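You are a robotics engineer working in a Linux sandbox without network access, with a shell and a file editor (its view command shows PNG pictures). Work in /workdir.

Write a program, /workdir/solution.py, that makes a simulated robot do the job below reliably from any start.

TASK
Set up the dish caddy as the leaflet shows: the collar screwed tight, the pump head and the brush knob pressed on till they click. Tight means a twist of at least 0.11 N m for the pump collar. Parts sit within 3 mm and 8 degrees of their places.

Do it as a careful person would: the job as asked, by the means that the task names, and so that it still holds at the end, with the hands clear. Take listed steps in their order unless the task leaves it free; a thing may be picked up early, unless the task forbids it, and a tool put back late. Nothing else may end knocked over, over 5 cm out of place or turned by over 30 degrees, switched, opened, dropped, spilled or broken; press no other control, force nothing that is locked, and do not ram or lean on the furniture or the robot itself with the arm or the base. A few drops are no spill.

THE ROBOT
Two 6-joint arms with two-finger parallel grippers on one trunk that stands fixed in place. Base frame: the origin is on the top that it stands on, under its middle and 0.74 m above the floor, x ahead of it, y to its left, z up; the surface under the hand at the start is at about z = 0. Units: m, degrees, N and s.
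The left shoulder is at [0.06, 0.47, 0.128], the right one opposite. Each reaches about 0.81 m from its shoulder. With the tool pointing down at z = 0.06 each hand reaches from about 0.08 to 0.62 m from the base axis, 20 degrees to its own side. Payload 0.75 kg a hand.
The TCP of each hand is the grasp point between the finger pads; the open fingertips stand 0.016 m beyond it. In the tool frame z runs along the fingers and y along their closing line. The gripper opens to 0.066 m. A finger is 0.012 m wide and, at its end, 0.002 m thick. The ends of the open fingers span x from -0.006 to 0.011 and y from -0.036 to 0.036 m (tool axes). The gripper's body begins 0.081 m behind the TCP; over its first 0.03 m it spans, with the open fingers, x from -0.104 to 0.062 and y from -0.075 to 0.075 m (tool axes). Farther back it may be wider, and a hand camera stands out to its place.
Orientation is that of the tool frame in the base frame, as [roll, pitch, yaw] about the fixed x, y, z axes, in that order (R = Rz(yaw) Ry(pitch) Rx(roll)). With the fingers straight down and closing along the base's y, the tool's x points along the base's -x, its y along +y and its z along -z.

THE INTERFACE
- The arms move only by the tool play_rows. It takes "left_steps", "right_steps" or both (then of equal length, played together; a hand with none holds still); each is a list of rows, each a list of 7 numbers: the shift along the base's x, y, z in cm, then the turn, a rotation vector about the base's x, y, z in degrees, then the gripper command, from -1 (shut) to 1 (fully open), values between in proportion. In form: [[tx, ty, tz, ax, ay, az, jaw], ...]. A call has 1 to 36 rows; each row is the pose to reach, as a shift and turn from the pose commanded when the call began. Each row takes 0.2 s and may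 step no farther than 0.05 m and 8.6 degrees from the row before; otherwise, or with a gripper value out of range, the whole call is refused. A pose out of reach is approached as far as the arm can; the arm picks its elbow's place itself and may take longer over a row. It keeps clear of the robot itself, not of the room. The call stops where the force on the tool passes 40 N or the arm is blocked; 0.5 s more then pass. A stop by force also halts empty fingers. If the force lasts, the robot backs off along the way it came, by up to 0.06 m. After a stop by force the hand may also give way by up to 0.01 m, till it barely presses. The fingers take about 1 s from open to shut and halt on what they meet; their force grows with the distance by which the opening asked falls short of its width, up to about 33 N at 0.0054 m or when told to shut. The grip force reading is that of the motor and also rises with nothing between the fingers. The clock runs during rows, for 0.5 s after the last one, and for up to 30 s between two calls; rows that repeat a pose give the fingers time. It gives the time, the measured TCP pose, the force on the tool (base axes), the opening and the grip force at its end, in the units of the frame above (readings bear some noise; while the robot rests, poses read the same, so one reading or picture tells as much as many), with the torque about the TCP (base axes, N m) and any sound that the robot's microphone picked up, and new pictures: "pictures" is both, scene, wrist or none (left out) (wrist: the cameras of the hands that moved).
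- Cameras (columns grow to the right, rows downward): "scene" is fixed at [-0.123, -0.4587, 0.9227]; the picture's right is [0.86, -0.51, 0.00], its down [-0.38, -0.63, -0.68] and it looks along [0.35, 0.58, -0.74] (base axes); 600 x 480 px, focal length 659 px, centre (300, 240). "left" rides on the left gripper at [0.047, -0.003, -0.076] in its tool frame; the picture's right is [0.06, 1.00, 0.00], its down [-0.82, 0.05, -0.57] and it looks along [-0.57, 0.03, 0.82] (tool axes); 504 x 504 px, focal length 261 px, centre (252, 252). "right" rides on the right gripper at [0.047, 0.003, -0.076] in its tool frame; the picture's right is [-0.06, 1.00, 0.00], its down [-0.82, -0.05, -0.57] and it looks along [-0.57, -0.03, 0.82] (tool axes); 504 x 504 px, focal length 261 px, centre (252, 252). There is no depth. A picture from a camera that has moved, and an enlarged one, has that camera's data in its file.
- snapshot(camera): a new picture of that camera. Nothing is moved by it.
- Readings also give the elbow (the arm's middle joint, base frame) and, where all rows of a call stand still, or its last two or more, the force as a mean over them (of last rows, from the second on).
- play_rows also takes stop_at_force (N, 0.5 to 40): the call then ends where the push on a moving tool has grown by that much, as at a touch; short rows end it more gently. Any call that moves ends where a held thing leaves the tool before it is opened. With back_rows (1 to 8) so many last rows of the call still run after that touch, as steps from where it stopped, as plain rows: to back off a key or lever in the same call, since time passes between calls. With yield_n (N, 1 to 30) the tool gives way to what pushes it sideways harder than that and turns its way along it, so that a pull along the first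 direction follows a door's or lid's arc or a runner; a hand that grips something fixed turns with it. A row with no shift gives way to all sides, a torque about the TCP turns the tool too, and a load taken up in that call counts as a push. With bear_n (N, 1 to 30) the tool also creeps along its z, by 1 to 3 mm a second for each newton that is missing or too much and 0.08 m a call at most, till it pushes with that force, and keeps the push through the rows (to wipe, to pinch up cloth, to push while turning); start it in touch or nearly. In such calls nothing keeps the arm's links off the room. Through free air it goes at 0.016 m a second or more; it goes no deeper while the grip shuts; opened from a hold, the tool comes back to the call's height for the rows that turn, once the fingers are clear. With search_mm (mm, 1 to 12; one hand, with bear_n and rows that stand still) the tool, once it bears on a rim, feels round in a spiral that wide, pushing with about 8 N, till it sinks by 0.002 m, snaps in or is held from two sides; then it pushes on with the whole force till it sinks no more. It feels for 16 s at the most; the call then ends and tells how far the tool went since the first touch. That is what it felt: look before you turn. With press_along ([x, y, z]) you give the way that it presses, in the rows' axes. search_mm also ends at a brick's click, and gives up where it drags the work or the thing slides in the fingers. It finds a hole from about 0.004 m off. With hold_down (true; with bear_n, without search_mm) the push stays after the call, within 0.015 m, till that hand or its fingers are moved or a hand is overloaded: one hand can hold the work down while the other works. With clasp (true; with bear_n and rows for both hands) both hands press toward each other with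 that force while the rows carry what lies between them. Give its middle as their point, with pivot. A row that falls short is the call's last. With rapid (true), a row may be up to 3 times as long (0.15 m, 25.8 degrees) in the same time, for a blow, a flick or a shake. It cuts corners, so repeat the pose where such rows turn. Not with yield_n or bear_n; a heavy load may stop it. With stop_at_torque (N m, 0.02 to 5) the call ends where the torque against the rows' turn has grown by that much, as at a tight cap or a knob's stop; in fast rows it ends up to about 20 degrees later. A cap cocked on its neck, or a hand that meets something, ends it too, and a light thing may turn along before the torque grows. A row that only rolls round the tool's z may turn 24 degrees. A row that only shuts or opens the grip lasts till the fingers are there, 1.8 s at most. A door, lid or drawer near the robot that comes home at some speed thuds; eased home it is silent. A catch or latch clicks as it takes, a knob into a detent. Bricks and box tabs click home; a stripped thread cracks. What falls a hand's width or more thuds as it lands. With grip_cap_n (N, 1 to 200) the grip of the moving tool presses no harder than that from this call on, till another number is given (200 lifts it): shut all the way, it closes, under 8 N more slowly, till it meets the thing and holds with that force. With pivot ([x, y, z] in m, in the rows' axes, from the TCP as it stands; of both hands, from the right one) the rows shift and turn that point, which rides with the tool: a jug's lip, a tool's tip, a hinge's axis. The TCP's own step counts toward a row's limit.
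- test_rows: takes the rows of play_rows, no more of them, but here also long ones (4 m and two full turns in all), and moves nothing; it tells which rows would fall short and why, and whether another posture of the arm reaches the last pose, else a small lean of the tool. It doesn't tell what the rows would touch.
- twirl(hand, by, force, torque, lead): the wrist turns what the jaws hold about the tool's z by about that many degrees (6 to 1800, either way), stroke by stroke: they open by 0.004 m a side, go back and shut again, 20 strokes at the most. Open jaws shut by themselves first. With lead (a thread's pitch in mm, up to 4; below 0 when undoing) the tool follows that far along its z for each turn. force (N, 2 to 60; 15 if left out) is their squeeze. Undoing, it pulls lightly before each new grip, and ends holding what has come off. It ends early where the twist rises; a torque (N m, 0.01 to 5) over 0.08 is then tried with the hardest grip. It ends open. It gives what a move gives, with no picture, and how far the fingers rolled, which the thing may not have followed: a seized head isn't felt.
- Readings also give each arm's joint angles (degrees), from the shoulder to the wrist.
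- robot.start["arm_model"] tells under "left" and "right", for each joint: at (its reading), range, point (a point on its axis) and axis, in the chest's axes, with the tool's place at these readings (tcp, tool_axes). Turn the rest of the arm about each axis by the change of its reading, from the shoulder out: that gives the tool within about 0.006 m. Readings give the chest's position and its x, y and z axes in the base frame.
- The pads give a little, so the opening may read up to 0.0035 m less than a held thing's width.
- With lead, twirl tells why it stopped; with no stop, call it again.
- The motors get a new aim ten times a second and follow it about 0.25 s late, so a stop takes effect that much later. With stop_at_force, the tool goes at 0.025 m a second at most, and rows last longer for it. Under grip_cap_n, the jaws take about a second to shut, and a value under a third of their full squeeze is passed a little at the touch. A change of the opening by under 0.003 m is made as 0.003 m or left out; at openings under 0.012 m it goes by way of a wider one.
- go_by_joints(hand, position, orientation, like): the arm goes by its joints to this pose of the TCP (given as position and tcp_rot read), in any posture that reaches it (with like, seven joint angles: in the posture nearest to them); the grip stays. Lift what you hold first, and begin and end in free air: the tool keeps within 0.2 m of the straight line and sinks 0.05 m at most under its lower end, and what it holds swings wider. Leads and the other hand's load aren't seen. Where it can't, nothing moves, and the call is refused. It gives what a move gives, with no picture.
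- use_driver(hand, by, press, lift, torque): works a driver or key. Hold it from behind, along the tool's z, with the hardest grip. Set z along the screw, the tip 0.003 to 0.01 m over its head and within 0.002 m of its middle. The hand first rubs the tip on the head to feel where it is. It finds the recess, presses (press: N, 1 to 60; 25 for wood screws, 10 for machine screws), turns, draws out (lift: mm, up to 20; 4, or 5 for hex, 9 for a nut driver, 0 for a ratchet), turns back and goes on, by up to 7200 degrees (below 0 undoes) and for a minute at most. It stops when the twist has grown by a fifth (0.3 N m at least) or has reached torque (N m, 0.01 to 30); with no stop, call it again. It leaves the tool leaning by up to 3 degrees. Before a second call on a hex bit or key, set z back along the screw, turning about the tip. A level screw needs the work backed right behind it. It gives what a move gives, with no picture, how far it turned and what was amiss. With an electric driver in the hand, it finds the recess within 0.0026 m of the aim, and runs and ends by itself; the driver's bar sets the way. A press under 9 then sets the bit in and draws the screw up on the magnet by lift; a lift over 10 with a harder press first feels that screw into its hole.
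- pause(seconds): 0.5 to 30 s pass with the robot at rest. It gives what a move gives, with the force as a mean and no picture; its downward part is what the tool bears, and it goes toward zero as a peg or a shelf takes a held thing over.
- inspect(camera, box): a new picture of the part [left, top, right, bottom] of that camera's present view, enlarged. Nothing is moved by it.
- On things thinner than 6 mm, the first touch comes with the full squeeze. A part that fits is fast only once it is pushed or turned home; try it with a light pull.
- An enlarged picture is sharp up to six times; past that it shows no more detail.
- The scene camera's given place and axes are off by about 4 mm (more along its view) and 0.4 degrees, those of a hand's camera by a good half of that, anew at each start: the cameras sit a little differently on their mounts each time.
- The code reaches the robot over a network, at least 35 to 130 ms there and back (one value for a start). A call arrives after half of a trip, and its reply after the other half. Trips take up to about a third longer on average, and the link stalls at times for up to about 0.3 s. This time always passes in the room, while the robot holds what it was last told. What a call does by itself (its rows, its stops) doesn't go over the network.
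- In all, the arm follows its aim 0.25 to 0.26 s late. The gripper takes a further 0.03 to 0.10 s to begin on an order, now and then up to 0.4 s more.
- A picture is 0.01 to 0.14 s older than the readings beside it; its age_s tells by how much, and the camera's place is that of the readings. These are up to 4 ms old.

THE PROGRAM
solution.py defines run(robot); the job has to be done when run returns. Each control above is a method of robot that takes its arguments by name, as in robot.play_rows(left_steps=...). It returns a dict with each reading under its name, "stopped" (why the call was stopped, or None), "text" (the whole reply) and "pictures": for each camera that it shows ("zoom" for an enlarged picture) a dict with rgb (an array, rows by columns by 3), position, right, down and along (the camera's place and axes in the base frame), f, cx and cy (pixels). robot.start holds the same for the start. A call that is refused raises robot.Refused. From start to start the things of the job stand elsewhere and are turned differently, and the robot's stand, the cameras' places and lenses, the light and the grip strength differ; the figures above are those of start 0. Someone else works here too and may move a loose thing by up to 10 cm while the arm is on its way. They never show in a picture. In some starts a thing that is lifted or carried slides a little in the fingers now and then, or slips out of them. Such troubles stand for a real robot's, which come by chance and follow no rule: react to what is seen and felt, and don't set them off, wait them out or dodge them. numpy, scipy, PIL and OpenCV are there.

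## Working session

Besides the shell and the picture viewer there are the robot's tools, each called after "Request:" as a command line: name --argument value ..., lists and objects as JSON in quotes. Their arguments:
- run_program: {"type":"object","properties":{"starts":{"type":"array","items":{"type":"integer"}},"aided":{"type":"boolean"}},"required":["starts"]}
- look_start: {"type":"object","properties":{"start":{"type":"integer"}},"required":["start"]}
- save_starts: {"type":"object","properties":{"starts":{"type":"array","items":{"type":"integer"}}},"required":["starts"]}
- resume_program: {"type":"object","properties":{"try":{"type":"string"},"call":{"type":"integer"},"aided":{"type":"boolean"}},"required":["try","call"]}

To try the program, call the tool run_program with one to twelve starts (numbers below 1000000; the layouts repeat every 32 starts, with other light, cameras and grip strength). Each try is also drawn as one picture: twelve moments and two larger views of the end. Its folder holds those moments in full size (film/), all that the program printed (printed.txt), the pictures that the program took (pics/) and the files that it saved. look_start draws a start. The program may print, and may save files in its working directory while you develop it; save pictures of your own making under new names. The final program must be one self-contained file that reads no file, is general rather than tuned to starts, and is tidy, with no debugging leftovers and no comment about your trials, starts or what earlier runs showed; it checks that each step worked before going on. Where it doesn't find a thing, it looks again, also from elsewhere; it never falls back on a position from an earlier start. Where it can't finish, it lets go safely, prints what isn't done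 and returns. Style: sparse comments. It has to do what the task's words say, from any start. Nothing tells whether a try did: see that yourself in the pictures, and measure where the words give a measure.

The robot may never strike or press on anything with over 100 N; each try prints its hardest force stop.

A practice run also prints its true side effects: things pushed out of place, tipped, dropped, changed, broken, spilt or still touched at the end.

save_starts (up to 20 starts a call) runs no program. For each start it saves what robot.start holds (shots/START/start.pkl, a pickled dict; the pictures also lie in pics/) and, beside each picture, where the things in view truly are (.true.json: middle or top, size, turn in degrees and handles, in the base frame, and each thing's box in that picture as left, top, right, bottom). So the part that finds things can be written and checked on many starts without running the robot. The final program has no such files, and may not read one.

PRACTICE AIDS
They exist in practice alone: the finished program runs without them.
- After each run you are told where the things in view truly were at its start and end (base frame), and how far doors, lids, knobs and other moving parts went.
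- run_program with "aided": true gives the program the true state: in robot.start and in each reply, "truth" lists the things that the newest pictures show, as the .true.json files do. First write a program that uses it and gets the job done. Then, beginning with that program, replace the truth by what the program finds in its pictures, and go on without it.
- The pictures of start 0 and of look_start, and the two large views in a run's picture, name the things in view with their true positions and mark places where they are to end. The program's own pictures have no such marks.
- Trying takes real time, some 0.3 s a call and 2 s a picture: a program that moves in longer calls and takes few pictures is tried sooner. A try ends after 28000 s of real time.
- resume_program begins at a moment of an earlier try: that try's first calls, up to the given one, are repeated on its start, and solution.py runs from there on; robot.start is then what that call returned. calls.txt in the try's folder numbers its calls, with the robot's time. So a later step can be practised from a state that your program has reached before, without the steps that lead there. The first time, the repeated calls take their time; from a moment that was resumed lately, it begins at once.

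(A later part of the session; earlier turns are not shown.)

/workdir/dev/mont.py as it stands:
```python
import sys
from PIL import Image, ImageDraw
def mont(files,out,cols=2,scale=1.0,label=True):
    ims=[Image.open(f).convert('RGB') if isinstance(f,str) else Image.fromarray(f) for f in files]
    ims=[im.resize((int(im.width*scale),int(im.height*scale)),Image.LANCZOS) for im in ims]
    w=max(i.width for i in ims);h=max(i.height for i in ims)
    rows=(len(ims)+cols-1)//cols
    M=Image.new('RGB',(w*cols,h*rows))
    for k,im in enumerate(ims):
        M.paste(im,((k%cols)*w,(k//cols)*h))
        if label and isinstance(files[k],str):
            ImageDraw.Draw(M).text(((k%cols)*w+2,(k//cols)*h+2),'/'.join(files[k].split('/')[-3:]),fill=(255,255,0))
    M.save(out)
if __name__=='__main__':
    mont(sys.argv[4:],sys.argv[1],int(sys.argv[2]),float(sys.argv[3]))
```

```bash
cd /workdir; python3 dev/mont.py tmp/a.png 3 0.9 shots/{1,2,3,4,5,6,7,8,9}/pics/000_scene.png; python3 - <<'EOF'
import pickle,json,numpy as np
names=['stoneware caddy','amber soap bottle','soap pump','drip cup','pot brush','sponge basket','dry orange sponge','pump collar','pump head','brush knob']
for s in range(20):
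    st=pickle.load(open(f'shots/{s}/start.pkl','rb'))
    T=json.load(open(f'shots/{s}/pics/000_scene.true.json'))['things']
    d={t['name']:t for t in T}
    print(s,' '.join(f"{n.split()[-1][:4]}({d[n]['centre'][0]:.2f},{d[n]['centre'][1]:.2f},{d[n]['yaw']:.0f})" if n in d else n+'?' for n in names))
    print('    ',st['left_position'],st['right_position'],st['pictures']['scene']['position'],st['pictures']['scene']['f'],st['pictures']['left']['f'],st['chest position'], [t['name'] for t in T if t['name'] not in names])
EOF
```

```text
0 cadd(0.34,0.17,-99) bott(0.37,0.38,-152) pump(0.24,0.32,-87) cup(0.45,0.04,-90) brus(0.19,0.08,93) bask(0.20,-0.06,-106) spon(0.36,0.01,-25) coll(0.45,0.34,-163) head(0.23,0.16,-87) knob(0.46,-0.09,104)
     [0.3506, 0.4079, 0.2605] [0.396, -0.4699, 0.2044] [-0.123  -0.4587  0.9227] 659.4 261.0 [0.0, -0.0001, 0.1279] ['burr ring', 'shaft bridge', 'mill case', 'wooden pump holder', 'coffee mill leaflet', 'grounds drawer']
1 cadd(0.33,0.17,-90) bott(0.33,0.49,4) pump(0.39,0.40,-64) cup(0.26,0.37,-5) brus(0.45,0.12,58) bask(0.43,-0.00,-85) spon(0.32,0.02,58) coll(0.46,0.37,-3) head(0.23,0.25,89) knob(0.18,-0.01,74)
     [0.3903, 0.4404, 0.2865] [0.3957, -0.4697, 0.2046] [-0.2499 -0.5536  0.7179] 659.4 261.0 [-0.0001, -0.0001, 0.128] ['burr ring', 'shaft bridge', 'wooden pump holder', 'mill case', 'coffee mill leaflet', 'grounds drawer']
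2 cadd(0.38,0.21,-77) bott(0.26,0.09,-86) pump(0.34,0.38,-107) cup(0.12,0.26,-50) brus(0.32,-0.02,126) bask(0.18,0.14,-29) spon(0.41,0.04,137) coll(0.37,0.50,-93) head(0.28,0.18,168) knob(0.34,0.07,47)
     [0.3019, 0.2904, 0.3381] [0.2897, -0.0096, 0.2196] [0.0319 0.8778 0.5805] 659.4 261.0 [-0.0001, -0.0, 0.1279] ['bean hopper', 'knurled grind nut', 'burr shaft', 'mill case', 'grounds drawer', 'wooden pump holder']
3 cadd(0.35,0.22,-97) bott(0.20,0.22,-17) pump(0.37,0.40,-120) cup(0.09,0.24,85) brus(0.17,-0.02,165) bask(0.24,0.06,-110) spon(0.46,0.31,148) coll(0.41,0.52,73) head(0.46,0.42,7) knob(0.32,0.06,91)
     [0.2921, 0.4394, 0.3271] [0.3957, -0.4701, 0.2046] [-0.2137 -0.3873  1.0004] 519.7 261.0 [-0.0001, 0.0, 0.1279] ['burr ring', 'shaft bridge', 'mill crank', 'mill case', 'wooden pump holder', 'coffee mill leaflet']
4 cadd(0.20,0.23,2) bott(0.34,0.14,91) pump(0.21,0.39,-102) cup(0.45,0.36,-101) brus(0.14,0.05,52) bask(0.44,0.06,99) spon(0.31,-0.04,-74) coll(0.23,0.09,-78) head(0.34,0.24,59) knob(0.22,0.03,-17)
     [0.2836, 0.3907, 0.2677] [0.3958, -0.4694, 0.2044] [-0.1644 -0.5537  0.9207] 495.2 261.0 [0.0, -0.0, 0.1281] ['burr ring', 'shaft bridge', 'wooden pump holder', 'mill case', 'coffee mill leaflet', 'grounds drawer']
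5 cadd(0.28,0.25,-89) bott(0.20,0.08,-136) pump(0.33,0.41,-124) cup(0.15,0.28,-129) brus(0.29,-0.07,90) bask(0.41,0.12,-164) spon(0.30,0.09,68) coll(0.41,0.25,44) head(0.19,-0.00,-118) knob(0.10,0.17,21)
     [0.3706, 0.4053, 0.2694] [0.3962, -0.4696, 0.2045] [-0.0681 -0.6739  0.7688] 556.5 261.0 [0.0001, 0.0001, 0.1279] ['burr ring', 'wooden pump holder', 'shaft bridge', 'mill case', 'coffee mill leaflet', 'dish caddy leaflet']
6 cadd(0.34,0.18,13) bott(0.40,0.36,58) pump(0.26,0.36,-98) cup(0.08,0.23,69) brus(0.19,0.18,117) bask(0.32,0.02,-74) spon(0.29,-0.09,-179) coll(0.16,0.06,179) head(0.41,0.05,93) knob(0.09,0.00,108)
     [0.3032, 0.289, 0.3215] [0.2901, 0.005, 0.2202] [-1.0526 -1.1151  1.2132] 659.4 261.0 [-0.0001, -0.0001, 0.128] ['bean hopper', 'knurled grind nut', 'burr shaft', 'wooden pump holder', 'dish caddy leaflet', 'mill case']
7 cadd(0.38,0.20,160) bott(0.45,0.36,-91) pump(0.30,0.37,-100) cup(0.18,0.24,-102) brus(0.34,0.05,-149) bask(0.37,-0.06,-99) spon(0.11,0.14,101) coll(0.21,0.36,90) head(0.14,0.34,-87) knob(0.41,0.07,149)
     [0.2961, 0.3427, 0.3225] [0.3959, -0.47, 0.2044] [-0.1772 -0.6374  0.8818] 516.1 261.0 [0.0001, -0.0, 0.128] ['burr ring', 'shaft bridge', 'mill crank', 'mill case', 'wooden pump holder', 'coffee mill leaflet']
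8 cadd(0.30,0.21,-124) bott(0.39,0.46,-125) pump(0.27,0.35,-88) cup(0.36,-0.09,29) brus(0.10,0.35,-120) bask(0.28,0.04,-123) spon(0.39,0.00,-162) coll(0.11,0.14,145) head(0.11,0.24,67) knob(0.27,-0.06,104)
     [0.3313, 0.401, 0.2938] [0.3955, -0.471, 0.2047] [-0.3171 -0.6967  0.6878] 455.9 261.0 [-0.0, -0.0001, 0.128] ['burr ring', 'shaft bridge', 'mill case', 'mill crank', 'coffee mill leaflet', 'wooden pump holder']
9 cadd(0.29,0.15,-90) bott(0.38,0.35,108) pump(0.18,0.35,-75) cup(0.08,0.15,176) brus(0.39,0.16,-132) bask(0.18,-0.08,-97) spon(0.15,0.05,78) coll(0.18,0.14,-170) head(0.30,0.29,59) knob(0.21,-0.02,-92)
     [0.3234, 0.4191, 0.3047] [0.3962, -0.4696, 0.205] [-0.2701 -0.9641  0.9543] 659.4 261.0 [0.0, 0.0002, 0.1282] ['burr ring', 'shaft bridge', 'mill case', 'coffee mill leaflet', 'mill crank', 'wooden pump holder']
10 cadd(0.39,0.18,-107) bott(0.37,0.44,-98) pump(0.32,0.34,-94) cup(0.23,0.27,-49) brus(0.15,0.17,-94) bask(0.26,0.15,153) spon(0.22,0.04,60) coll(0.23,0.37,166) head(0.38,-0.04,-94) knob(0.25,-0.03,172)
     [0.3539, 0.3892, 0.2893] [0.2899, -0.0045, 0.2193] [-0.2725 -0.2772  0.6471] 659.4 261.0 [-0.0002, -0.0, 0.1281] ['bean hopper', 'knurled grind nut', 'burr shaft', 'wooden pump holder', 'mill case', 'grounds drawer']
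11 cadd(0.35,0.23,-94) bott(0.44,0.43,-27) pump(0.33,0.40,-104) cup(0.24,0.31,96) brus(0.26,0.07,39) bask(0.40,0.01,51) spon(0.45,0.17,167) coll(0.32,0.53,-59) head(0.17,0.06,-148) knob(0.20,-0.02,17)
     [0.3474, 0.4217, 0.3239] [0.3961, -0.4702, 0.2053] [-0.0856 -0.5514  0.9036] 659.4 261.0 [0.0, 0.0, 0.128] ['burr ring', 'shaft bridge', 'mill case', 'wooden pump holder', 'coffee mill leaflet', 'grounds drawer']
12 cadd(0.34,0.14,8) bott(0.37,0.30,114) pump(0.23,0.38,-100) cup(0.38,0.41,60) brus(0.14,0.19,-112) bask(0.32,0.02,177) spon(0.36,-0.08,108) coll(0.29,0.25,105) head(0.14,0.33,-95) knob(0.17,-0.05,145)
     [0.3185, 0.3486, 0.2752] [0.2902, 0.0015, 0.2196] [-0.2665 -0.5917  0.9576] 659.4 261.0 [-0.0, 0.0001, 0.128] ['wooden pump holder', 'bean hopper', 'knurled grind nut', 'burr shaft', 'dish caddy leaflet', 'mill case']
13 cadd(0.30,0.10,83) bott(0.03,0.30,-110) pump(0.23,0.33,-71) cup(0.32,0.28,-19) brus(0.06,0.12,-112) bask(0.10,-0.05,-8) spon(0.40,0.21,164) coll(0.18,0.18,-126) head(0.22,0.26,-79) knob(0.28,-0.05,-165)
     [0.2893, 0.4289, 0.3286] [0.396, -0.4693, 0.2052] [-0.1553 -0.5381  0.9616] 659.4 261.0 [0.0, 0.0001, 0.1279] ['burr ring', 'mill case', 'coffee mill leaflet', 'wooden pump holder', 'burr shaft', 'knurled grind nut']
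14 cadd(0.23,0.16,-3) bott(0.31,0.06,9) pump(0.40,0.32,-83) cup(0.04,0.17,77) brus(0.11,-0.10,178) bask(0.13,0.04,34) spon(0.27,-0.06,64) coll(0.31,0.43,-96) head(0.16,0.33,-41) knob(0.33,0.35,53)
     [0.3586, 0.4087, 0.2932] [0.2899, 0.0055, 0.2194] [-0.1708 -0.3628  0.7707] 501.2 261.0 [0.0001, 0.0001, 0.1281] ['bean hopper', 'knurled grind nut', 'burr shaft', 'wooden pump holder', 'dish caddy leaflet', 'mill case']
15 cadd(0.29,0.23,-88) bott(0.34,0.38,-142) pump(0.26,0.40,-93) cup(0.04,0.11,101) brus(0.27,0.00,141) bask(0.41,0.14,-85) spon(0.18,0.15,75) coll(0.15,0.37,-6) head(0.25,0.08,27) knob(0.40,-0.02,-43)
     [0.307, 0.4697, 0.2515] [0.3958, -0.4692, 0.2047] [-0.1257 -0.5751  0.886 ] 512.3 261.0 [-0.0001, 0.0001, 0.1278] ['burr ring', 'wooden pump holder', 'mill case', 'coffee mill leaflet', 'coarse strainer', 'grounds drawer']
16 cadd(0.30,0.17,-85) bott(0.41,0.18,-30) pump(0.26,0.37,-126) cup(0.11,0.14,-120) brus(0.10,0.28,113) bask(0.28,0.03,-88) spon(0.34,-0.04,-89) coll(0.40,0.39,-11) head(0.41,0.32,119) knob(0.14,-0.03,-66)
     [0.3041, 0.3543, 0.2776] [0.2902, 0.0041, 0.2195] [-0.7808 -0.8128  0.9866] 659.4 261.0 [-0.0001, -0.0001, 0.128] ['wooden pump holder', 'bean hopper', 'knurled grind nut', 'burr shaft', 'dish caddy leaflet', 'mill case']
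17 cadd(0.36,0.21,-89) bott(0.46,0.22,-93) pump(0.44,0.39,-81) cup(0.20,-0.01,-18) brus(0.24,0.27,-87) bask(0.42,-0.04,-61) spon(0.37,-0.11,-107) coll(0.38,0.04,170) head(0.23,0.17,-129) knob(0.16,0.16,-117)
     [0.3097, 0.4069, 0.2734] [0.2903, 0.0037, 0.2195] [-0.404  -0.6266  0.7659] 659.4 261.0 [0.0001, -0.0, 0.128] ['bean hopper', 'knurled grind nut', 'wooden pump holder', 'mill case', 'grounds drawer', 'spray jet']
18 cadd(0.40,0.14,-111) bott(0.35,0.43,-36) pump(0.34,0.33,-115) cup(0.26,0.45,108) brus(0.30,-0.02,117) bask(0.15,0.03,176) spon(0.43,-0.01,73) coll(0.11,0.22,-112) head(0.23,0.17,-65) knob(0.27,0.10,-30)
     [0.4162, 0.3964, 0.2224] [0.3959, -0.4698, 0.2047] [-0.0201 -0.5007  0.9393] 659.4 261.0 [0.0, 0.0001, 0.128] ['burr ring', 'wooden pump holder', 'shaft bridge', 'mill case', 'dish caddy leaflet', 'coffee mill leaflet']
19 cadd(0.36,0.22,-80) bott(0.24,0.30,135) pump(0.20,0.38,-128) cup(0.14,0.05,36) brus(0.25,0.05,51) bask(0.36,0.05,-66) spon(0.47,0.15,160) coll(0.39,0.43,122) head(0.27,0.41,161) knob(0.43,0.05,-2)
     [0.3096, 0.4607, 0.321] [0.396, -0.4701, 0.2048] [-0.1767 -0.4994  0.8989] 659.4 261.0 [0.0001, 0.0001, 0.128] ['burr ring', 'shaft bridge', 'mill case', 'wooden pump holder', 'coffee mill leaflet', 'burr shaft']
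```

View /workdir/tmp/a.png

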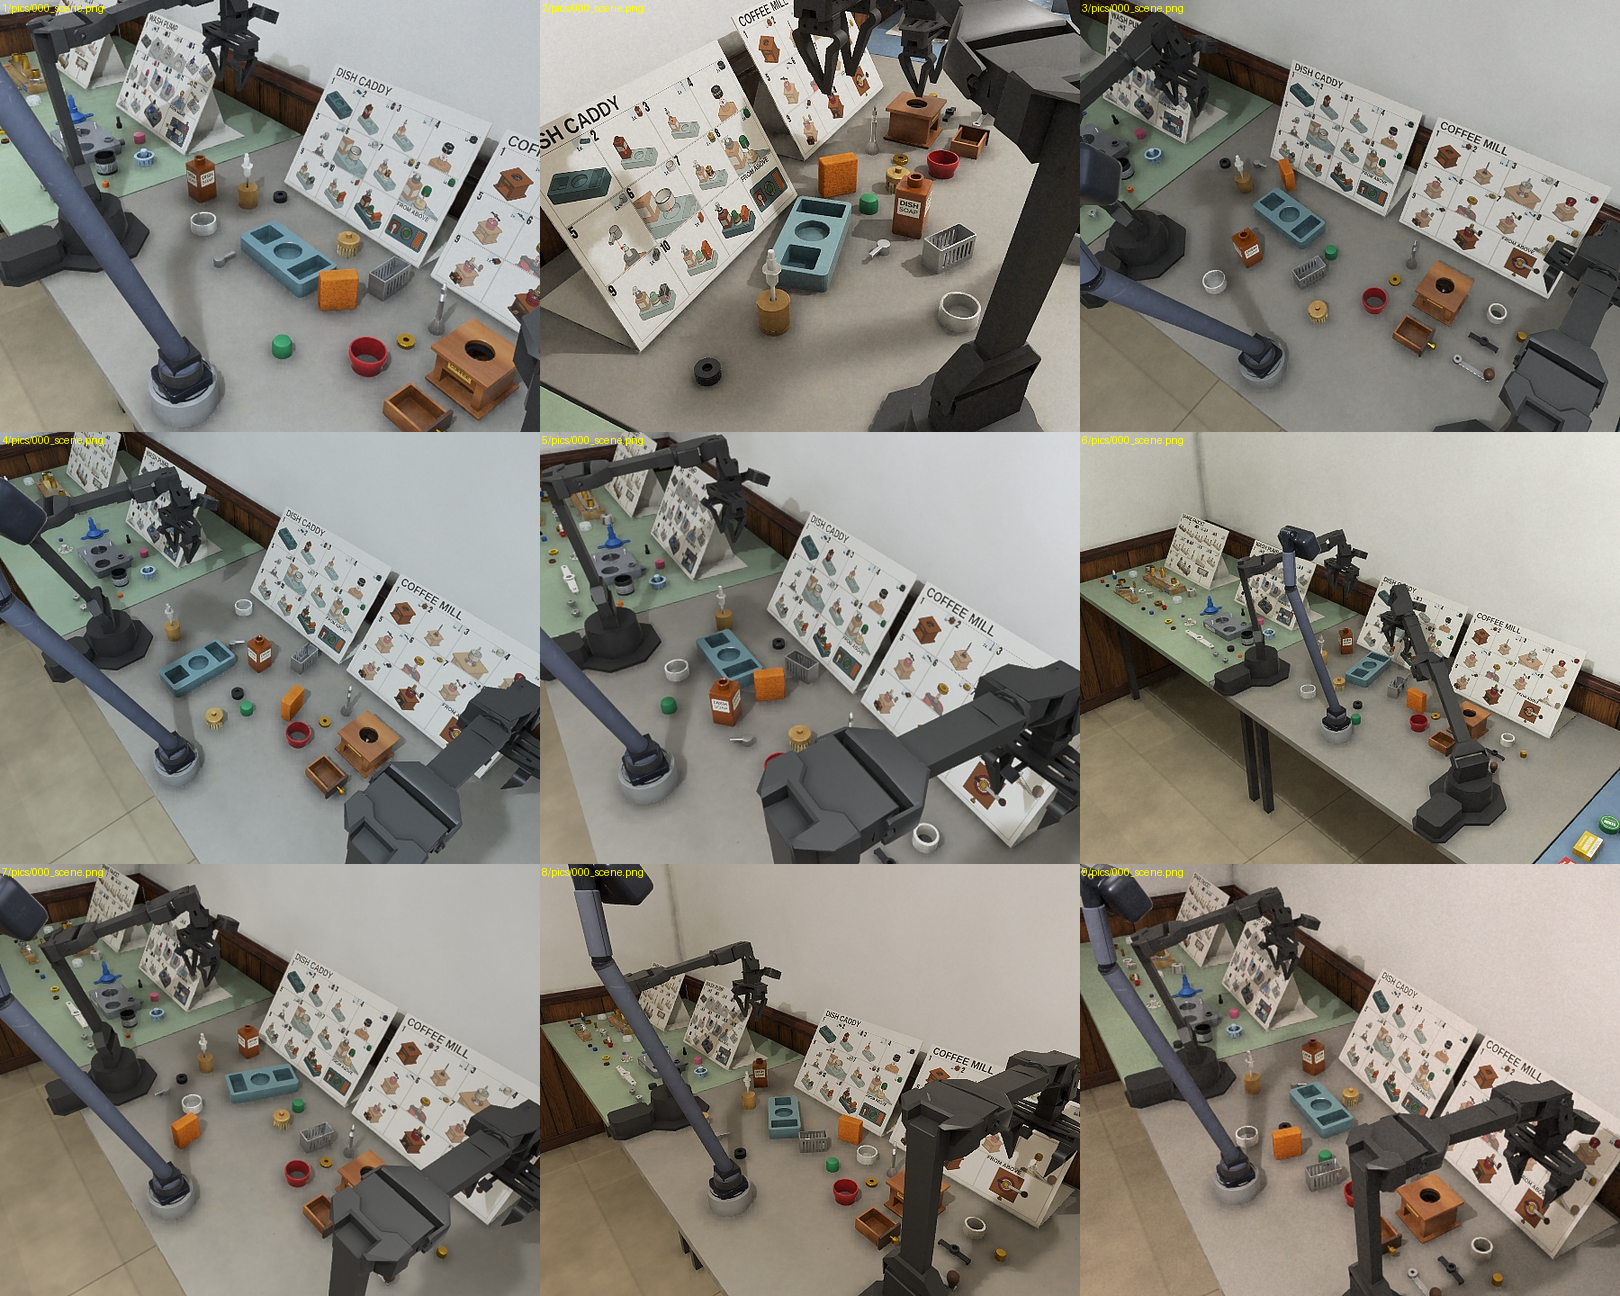

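```bash
cd /workdir; python3 dev/mont.py tmp/a.png 4 0.66 shots/{10,11,12,13,14,15,16,17,18,19,20,21,22,23,24,25,26,27,28,29,30,31}/pics/000_scene.png; python3 - <<'EOF'
import pickle,json,numpy as np
import matplotlib
EOF
python3 - <<'EOF'
import pickle,json,numpy as np
names=['stoneware caddy','amber soap bottle','soap pump','drip cup','pot brush','sponge basket','dry orange sponge','pump collar','pump head','brush knob']
allp={}
for s in range(32):
    st=pickle.load(open(f'shots/{s}/start.pkl','rb'))
    d={}
    for c in ['scene','left','right']:
        T=json.load(open(f'shots/{s}/pics/000_{c}.true.json'))['things']
        d.update({t['name']:t for t in T})
    for n,t in d.items(): allp.setdefault(n,[]).append(t['centre']+[t['yaw'],np.hypot(t['centre'][0]-.06,t['centre'][1]-.47)]+t['size'])
    if s>=20:
      print(s,' '.join(f"{n.split()[-1][:4]}({d[n]['centre'][0]:.2f},{d[n]['centre'][1]:.2f},{d[n]['yaw']:.0f})" if n in d else n+'?' for n in names), st['right_position'][:2])
np.set_printoptions(precision=3,suppress=True,linewidth=200)
for n,v in allp.items():
    v=np.array(v);print(n,len(v),v.min(0),v.max(0))
EOF
```

```text
20 cadd(0.30,0.16,-90) bott(0.21,0.28,-92) pump(0.35,0.38,-79) cup(0.32,0.47,88) brus(0.35,-0.01,23) bask(0.10,0.02,10) spon(0.23,-0.01,-19) coll(0.17,0.38,-96) head(0.42,0.13,-137) knob(0.17,0.19,42) [0.3526, -0.0371]
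21 cadd(0.35,0.14,151) bott(0.41,0.33,-14) pump(0.20,0.32,-82) cup(0.27,0.00,-2) brus(0.16,-0.08,-18) bask(0.14,0.22,-179) spon(0.38,0.00,88) coll(0.29,0.28,106) head(0.33,0.35,-89) knob(0.19,0.13,145) [0.396, -0.4698]
22 cadd(0.38,0.15,-94) bott(0.25,0.23,20) pump(0.28,0.31,-126) cup(0.19,0.08,117) brus(0.13,0.21,-142) bask(0.28,0.06,171) spon(0.18,-0.03,65) coll(0.21,0.36,77) head(0.39,0.32,-87) knob(0.33,-0.06,-129) [0.3957, -0.47]
23 cadd(0.36,0.22,-88) bott(0.26,0.30,-166) pump(0.40,0.40,-97) cup(0.26,0.21,-100) brus(0.21,0.44,158) bask(0.18,-0.03,124) spon(0.43,-0.06,55) coll(0.47,0.33,51) head(0.19,0.11,-161) knob(0.35,0.05,33) [0.396, -0.4695]
24 cadd(0.32,0.16,33) bott(0.40,0.34,-164) pump(0.33,0.40,-86) cup(0.23,0.45,59) brus(0.23,0.00,104) bask(0.09,0.28,-122) spon(0.30,-0.04,-169) coll(0.32,0.32,-155) head(0.21,0.29,62) knob(0.12,0.04,18) [0.396, -0.4693]
25 cadd(0.36,0.13,-58) bott(0.37,0.31,97) pump(0.31,0.40,-90) cup(0.06,0.14,-142) brus(0.21,0.11,103) bask(0.18,-0.05,-50) spon(0.40,-0.05,95) coll(0.15,0.31,-159) head(0.20,0.25,-78) knob(0.32,-0.06,12) [0.3961, -0.4698]
26 cadd(0.37,0.16,74) bott(0.40,0.33,-29) pump(0.24,0.29,-68) cup(0.19,0.12,157) brus(0.10,0.11,-81) bask(0.34,0.00,-82) spon(0.19,0.01,-79) coll(0.38,0.43,28) head(0.25,0.47,-143) knob(0.26,0.37,99) [0.3957, -0.4692]
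27 cadd(0.34,0.20,72) bott(0.21,0.44,7) pump(0.35,0.38,-76) cup(0.14,0.35,-76) brus(0.36,-0.01,-81) bask(0.11,0.20,-111) spon(0.26,0.03,110) coll(0.36,0.46,108) head(0.43,0.38,-111) knob(0.43,0.01,-64) [0.3959, -0.4706]
28 cadd(0.28,0.17,167) bott(0.28,0.44,161) pump(0.23,0.29,-111) cup(0.09,0.28,21) brus(0.04,0.11,-3) bask(0.29,0.03,34) spon(0.19,-0.07,-177) coll(0.08,0.00,-8) head(0.32,0.32,-114) knob(0.39,-0.02,168) [0.396, -0.4701]
29 cadd(0.30,0.14,-91) bott(0.33,0.31,150) pump(0.39,0.39,-76) cup(0.16,0.16,128) brus(0.16,-0.04,1) bask(0.41,0.16,-157) spon(0.33,-0.02,132) coll(0.12,0.25,-12) head(0.01,0.27,141) knob(0.08,0.07,76) [0.3959, -0.4699]
30 cadd(0.27,0.13,-100) bott(0.23,0.38,61) pump(0.32,0.40,-78) cup(0.39,0.12,56) brus(0.27,-0.02,-27) bask(0.13,0.07,-21) spon(0.14,-0.08,-154) coll(0.40,0.33,32) head(0.11,0.32,-124) knob(0.20,0.28,-175) [0.3959, -0.47]
31 cadd(0.31,0.19,84) bott(0.40,0.44,164) pump(0.32,0.39,-80) cup(0.45,0.09,33) brus(0.18,0.02,-160) bask(0.32,-0.02,91) spon(0.45,-0.06,-118) coll(0.45,0.19,-17) head(0.25,0.45,-112) knob(0.20,0.13,25) [0.3958, -0.4693]
stoneware caddy 32 [   0.195    0.098    0.017 -124.       0.28     0.194    0.094    0.034] [  0.404   0.252   0.017 167.      0.478   0.194   0.094   0.034]
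amber soap bottle 32 [   0.027    0.055    0.052 -166.       0.15     0.05     0.05     0.103] [  0.456   0.488   0.052 164.      0.483   0.05    0.05    0.103]
soap pump 32 [   0.179    0.287    0.068 -128.       0.167    0.024    0.024    0.12 ] [  0.437   0.405   0.068 -64.      0.386   0.024   0.024   0.12 ]
drip cup 32 [   0.04    -0.093    0.013 -142.       0.141    0.054    0.054    0.026] [  0.45    0.471   0.013 176.      0.64    0.054   0.054   0.026]
pot brush 32 [   0.045   -0.096    0.023 -160.       0.129    0.044    0.044    0.046] [  0.45    0.442   0.023 178.      0.582   0.044   0.044   0.046]
sponge basket 32 [   0.088   -0.078    0.023 -179.       0.189    0.038    0.076    0.046] [  0.443   0.283   0.023 177.      0.618   0.038   0.076   0.046]
dry orange sponge 32 [   0.114   -0.111    0.036 -179.       0.33     0.028    0.066    0.072] [  0.472   0.313   0.036 167.      0.658   0.028   0.066   0.072]
pump collar 32 [   0.081    0.002    0.008 -170.       0.132    0.033    0.033    0.016] [  0.473   0.53    0.008 179.      0.54    0.033   0.033   0.016]
pump head 32 [   0.012   -0.037    0.009 -161.       0.151    0.022    0.047    0.018] [  0.46    0.471   0.009 168.      0.602   0.022   0.047   0.018]
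brush knob 32 [   0.076   -0.088    0.014 -175.       0.223    0.034    0.034    0.028] [  0.462   0.369   0.014 172.      0.688   0.034   0.034   0.028]
burr ring 24 [  0.355  -0.415   0.012 -90.      0.886   0.042   0.042   0.024] [  0.405  -0.365   0.012 -90.      0.95    0.042   0.042   0.024]
shaft bridge 18 [  0.275  -0.42    0.008 -90.      0.867   0.069   0.019   0.015] [  0.325  -0.37    0.008 -90.      0.929   0.069   0.019   0.015]
mill case 32 [  0.315  -0.29    0.037 -90.      0.754   0.1     0.1     0.074] [  0.365  -0.24    0.037 -90.      0.819   0.1     0.1     0.074]
wooden pump holder 31 [   0.18     0.287    0.023 -128.       0.167    0.044    0.044    0.046] [  0.437   0.405   0.023 -64.      0.386   0.044   0.044   0.046]
coffee mill leaflet 24 [  0.564  -0.29    0.133 -90.      0.871   0.42    0.193   0.265] [  0.614  -0.24    0.133 -90.      0.94    0.42    0.193   0.265]
grounds drawer 10 [ 0.195 -0.292  0.018  0.     0.725  0.064  0.094  0.035] [ 0.245 -0.242  0.018  0.     0.784  0.064  0.094  0.035]
bean hopper 8 [  0.215  -0.165   0.017 -90.      0.62    0.06    0.06    0.034] [  0.265  -0.115   0.017 -90.      0.667   0.06    0.06    0.034]
knurled grind nut 10 [  0.3    -0.17    0.005 -90.      0.657   0.03    0.03    0.009] [  0.35   -0.12    0.005 -90.      0.703   0.03    0.03    0.009]
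burr shaft 13 [  0.365  -0.18    0.052 -90.      0.697   0.028   0.028   0.103] [  0.415  -0.13    0.052 -90.      0.718   0.028   0.028   0.103]
mill crank 11 [  0.205  -0.427   0.019 -90.      0.869   0.092   0.024   0.037] [  0.255  -0.377   0.019 -90.      0.918   0.092   0.024   0.037]
dish caddy leaflet 7 [  0.555   0.16    0.133 -91.      0.567   0.42    0.193   0.265] [  0.609   0.221   0.133 -90.      0.603   0.42    0.193   0.265]
coarse strainer 3 [  0.25    0.67    0.019 -90.      0.276   0.051   0.051   0.038] [  0.25    0.72    0.019 -90.      0.314   0.051   0.051   0.038]
spray jet 1 [  0.17    0.62    0.007 -90.      0.186   0.016   0.016   0.013] [  0.17    0.62    0.007 -90.      0.186   0.016   0.016   0.013]Traceback (most recent call last):
  File "<stdin>", line 2, in <module>
ModuleNotFoundError: No module named 'matplotlib'
```

View /workdir/tmp/a.png

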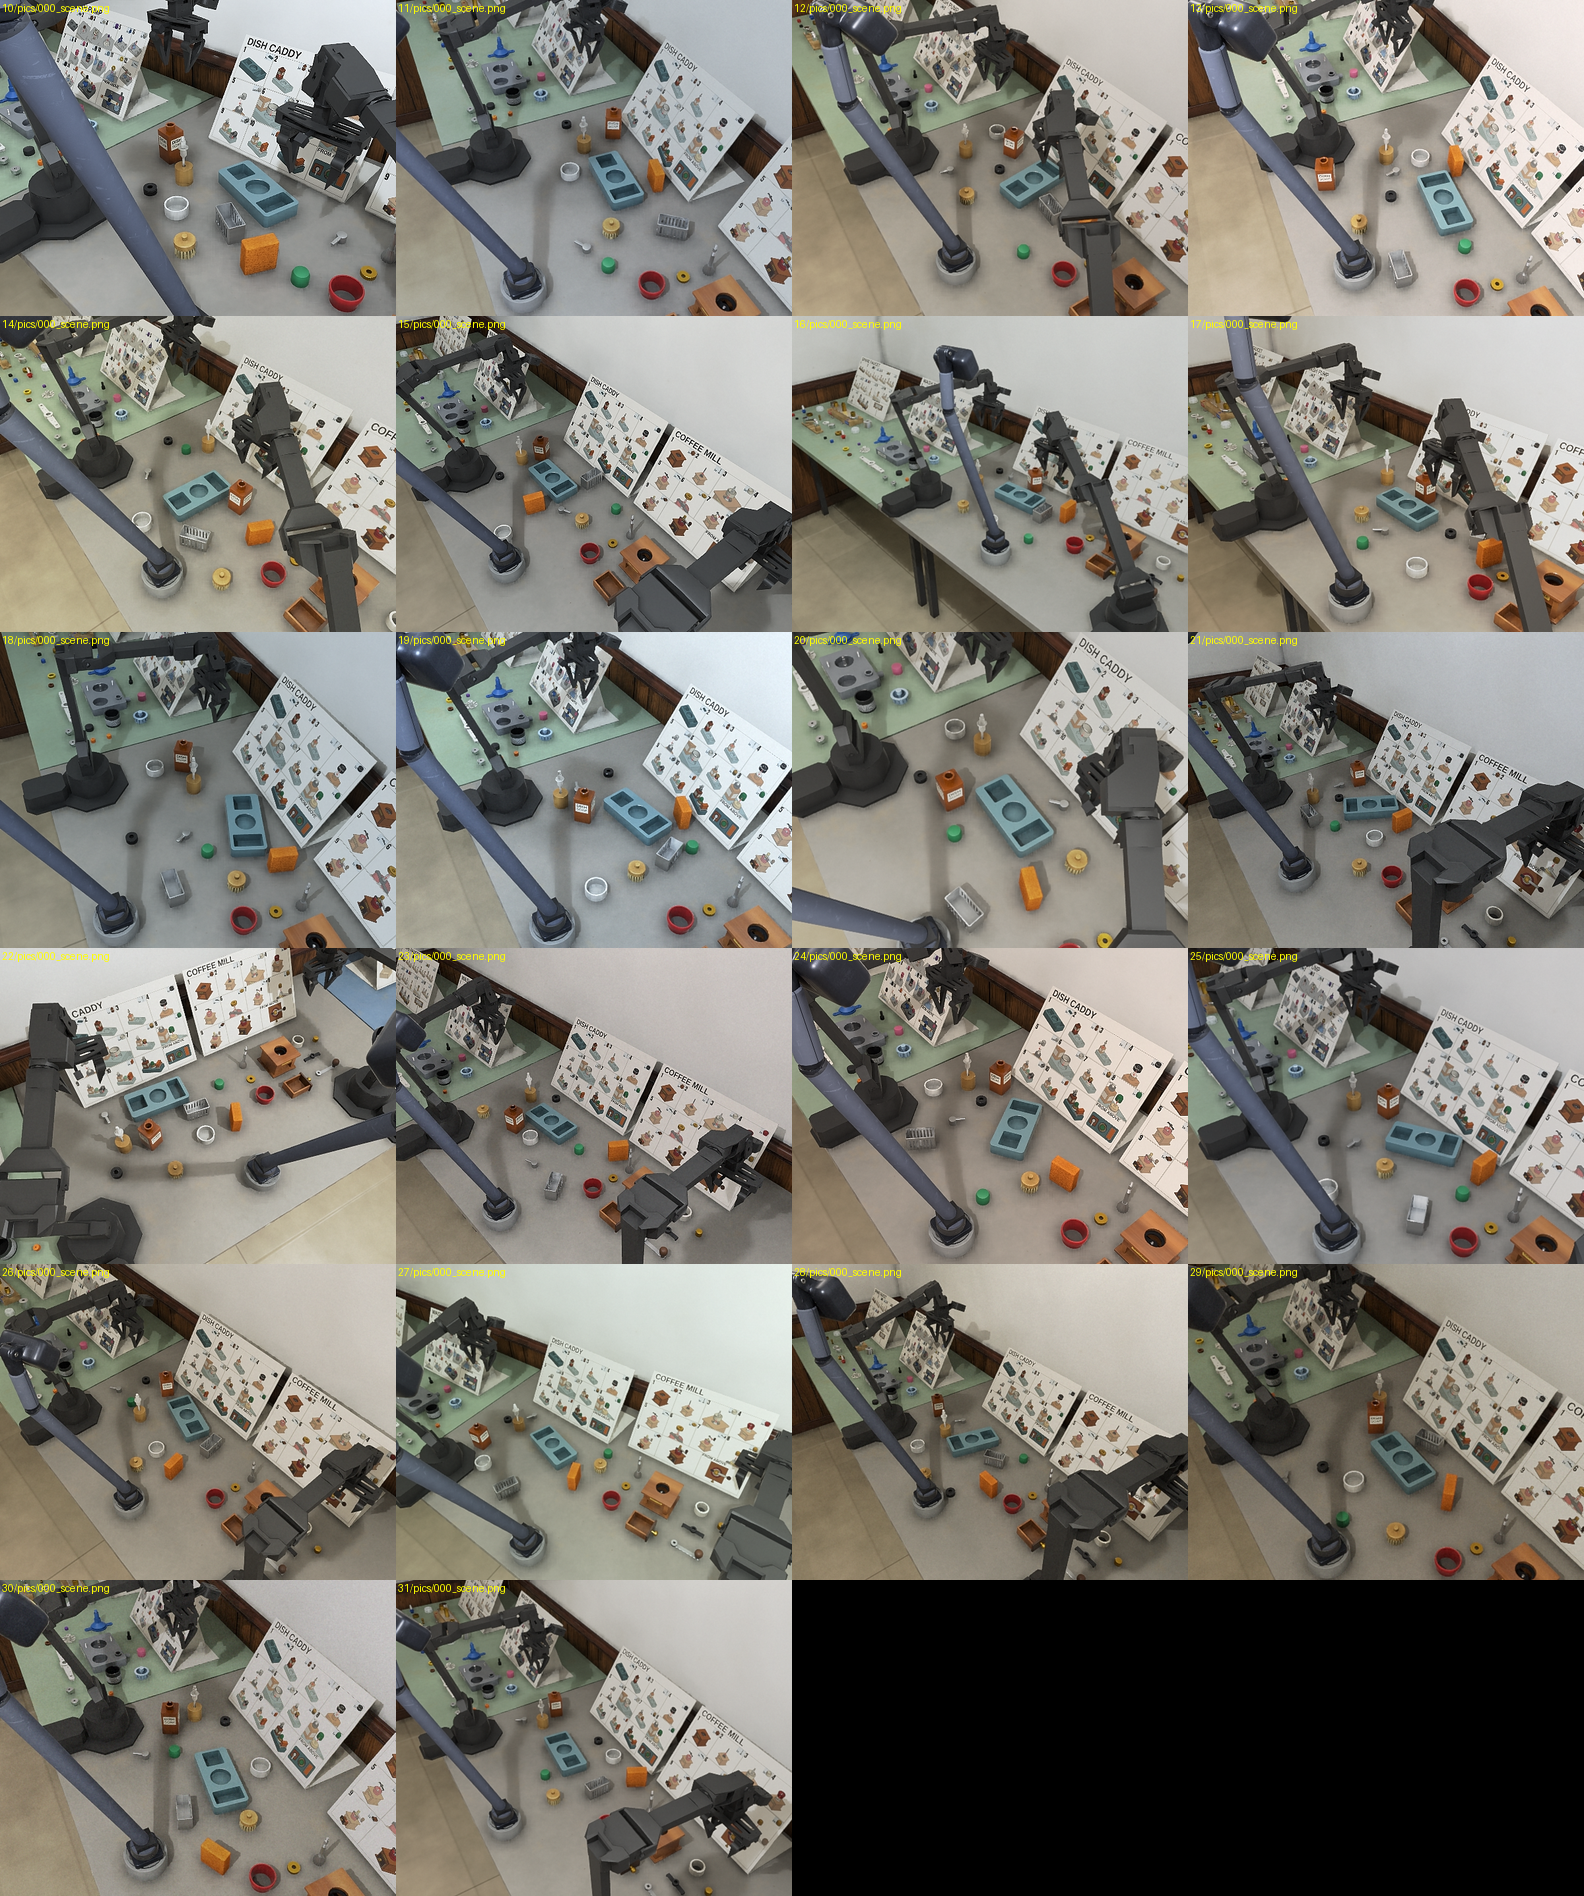

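```bash
cd /workdir
cat > solution.py <<'EOF'
import numpy as np, pickle
from scipy.spatial.transform import Rotation as Rot
LOG=[]
def R_of(e): return Rot.from_euler('xyz',e,degrees=True)
def run(robot):
    st=robot.start
    p=np.array(st['left_position']);R=R_of(st['left_tcp_rot'])
    LOG.append(('start',st))
    def go(pt,yaw,pic='wrist',pitch=0,roll=0):
        nonlocal p,R
        Rt=Rot.from_euler('z',yaw,degrees=True)*Rot.from_euler('xy',[roll,pitch],degrees=True)*R_of([180,0,180])
        d=np.array(pt)-p; rv=(Rt*R.inv()).as_rotvec(degrees=True)
        n=int(max(2,np.ceil(np.linalg.norm(d)/0.03),np.ceil(np.linalg.norm(rv)/7)))
        rows=[list(d*100*k/n)+list(rv*k/n)+[1] for k in range(1,n+1)]
        rows+= [rows[-1]]*2
        r=robot.play_rows(left_steps=rows,pictures=pic)
        p=np.array(pt,float);R=Rt
        LOG.append(('go',p.copy(),R.as_matrix(),r))
        e=(R_of(r['left_tcp_rot'])*R.inv()).as_rotvec(degrees=True)
        print(pt,yaw,np.round((np.array(r['left_position'])-p)*1000,1),np.round(e,1),r['left_force'],r['left_torque'],r['left_joint angles'],r['stopped'],r['time_s'])
        return r
    c=[t for t in st['truth'] if t['name']=='stoneware caddy'][0]['centre']
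    x,y=c[:2]
    r=go([x,y,0.25],-45)
    print(r['text'],r.keys())
    for yaw in [-90,-135,-180,-135,-90,-45,0,45,90,45,0,-45]:
        go([x,y,0.2],yaw)
    for dx,dy,z in [(0,0,0.14),(0.05,0,0.2),(-0.05,0,0.2),(-0.1,0,0.2),(0,0.05,0.2),(0,-0.05,0.2),(-0.1,0.1,0.2),(-0.15,0.15,0.25),(0,0,0.3),(0,0,0.2),(0,0,0.14),(0,0,0.2)]:
        go([x+dx,y+dy,z],-45)
    for pi,ro in [(10,0),(-10,0),(0,10),(0,-10),(0,0)]:
        go([x,y,0.2],-45,pitch=pi,roll=ro)
    cam=st['pictures']['scene']
    go([0.3,0.5,0.3],0,pic='both')
    for t in st['truth']:
        if t['name'] in ['amber soap bottle','soap pump','drip cup','pot brush','sponge basket','dry orange sponge','pump collar','pump head','brush knob','stoneware caddy']:
            v=np.array(t['centre'])-cam['position']
            u=cam['cx']+cam['f']*(v@cam['right'])/(v@cam['along']);w=cam['cy']+cam['f']*(v@cam['down'])/(v@cam['along'])
            k=1.6 if 'caddy' in t['name'] else 1
            b=[max(0,u-50*k),max(0,w-40*k),min(600,u+50*k),min(480,w+40*k)]
            r=robot.inspect(camera='scene',box=[int(a) for a in b])
            LOG.append(('zoom',t['name'],r))
    pickle.dump(LOG,open('log.pkl','wb'))
EOF
```

```text
(no output)
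```

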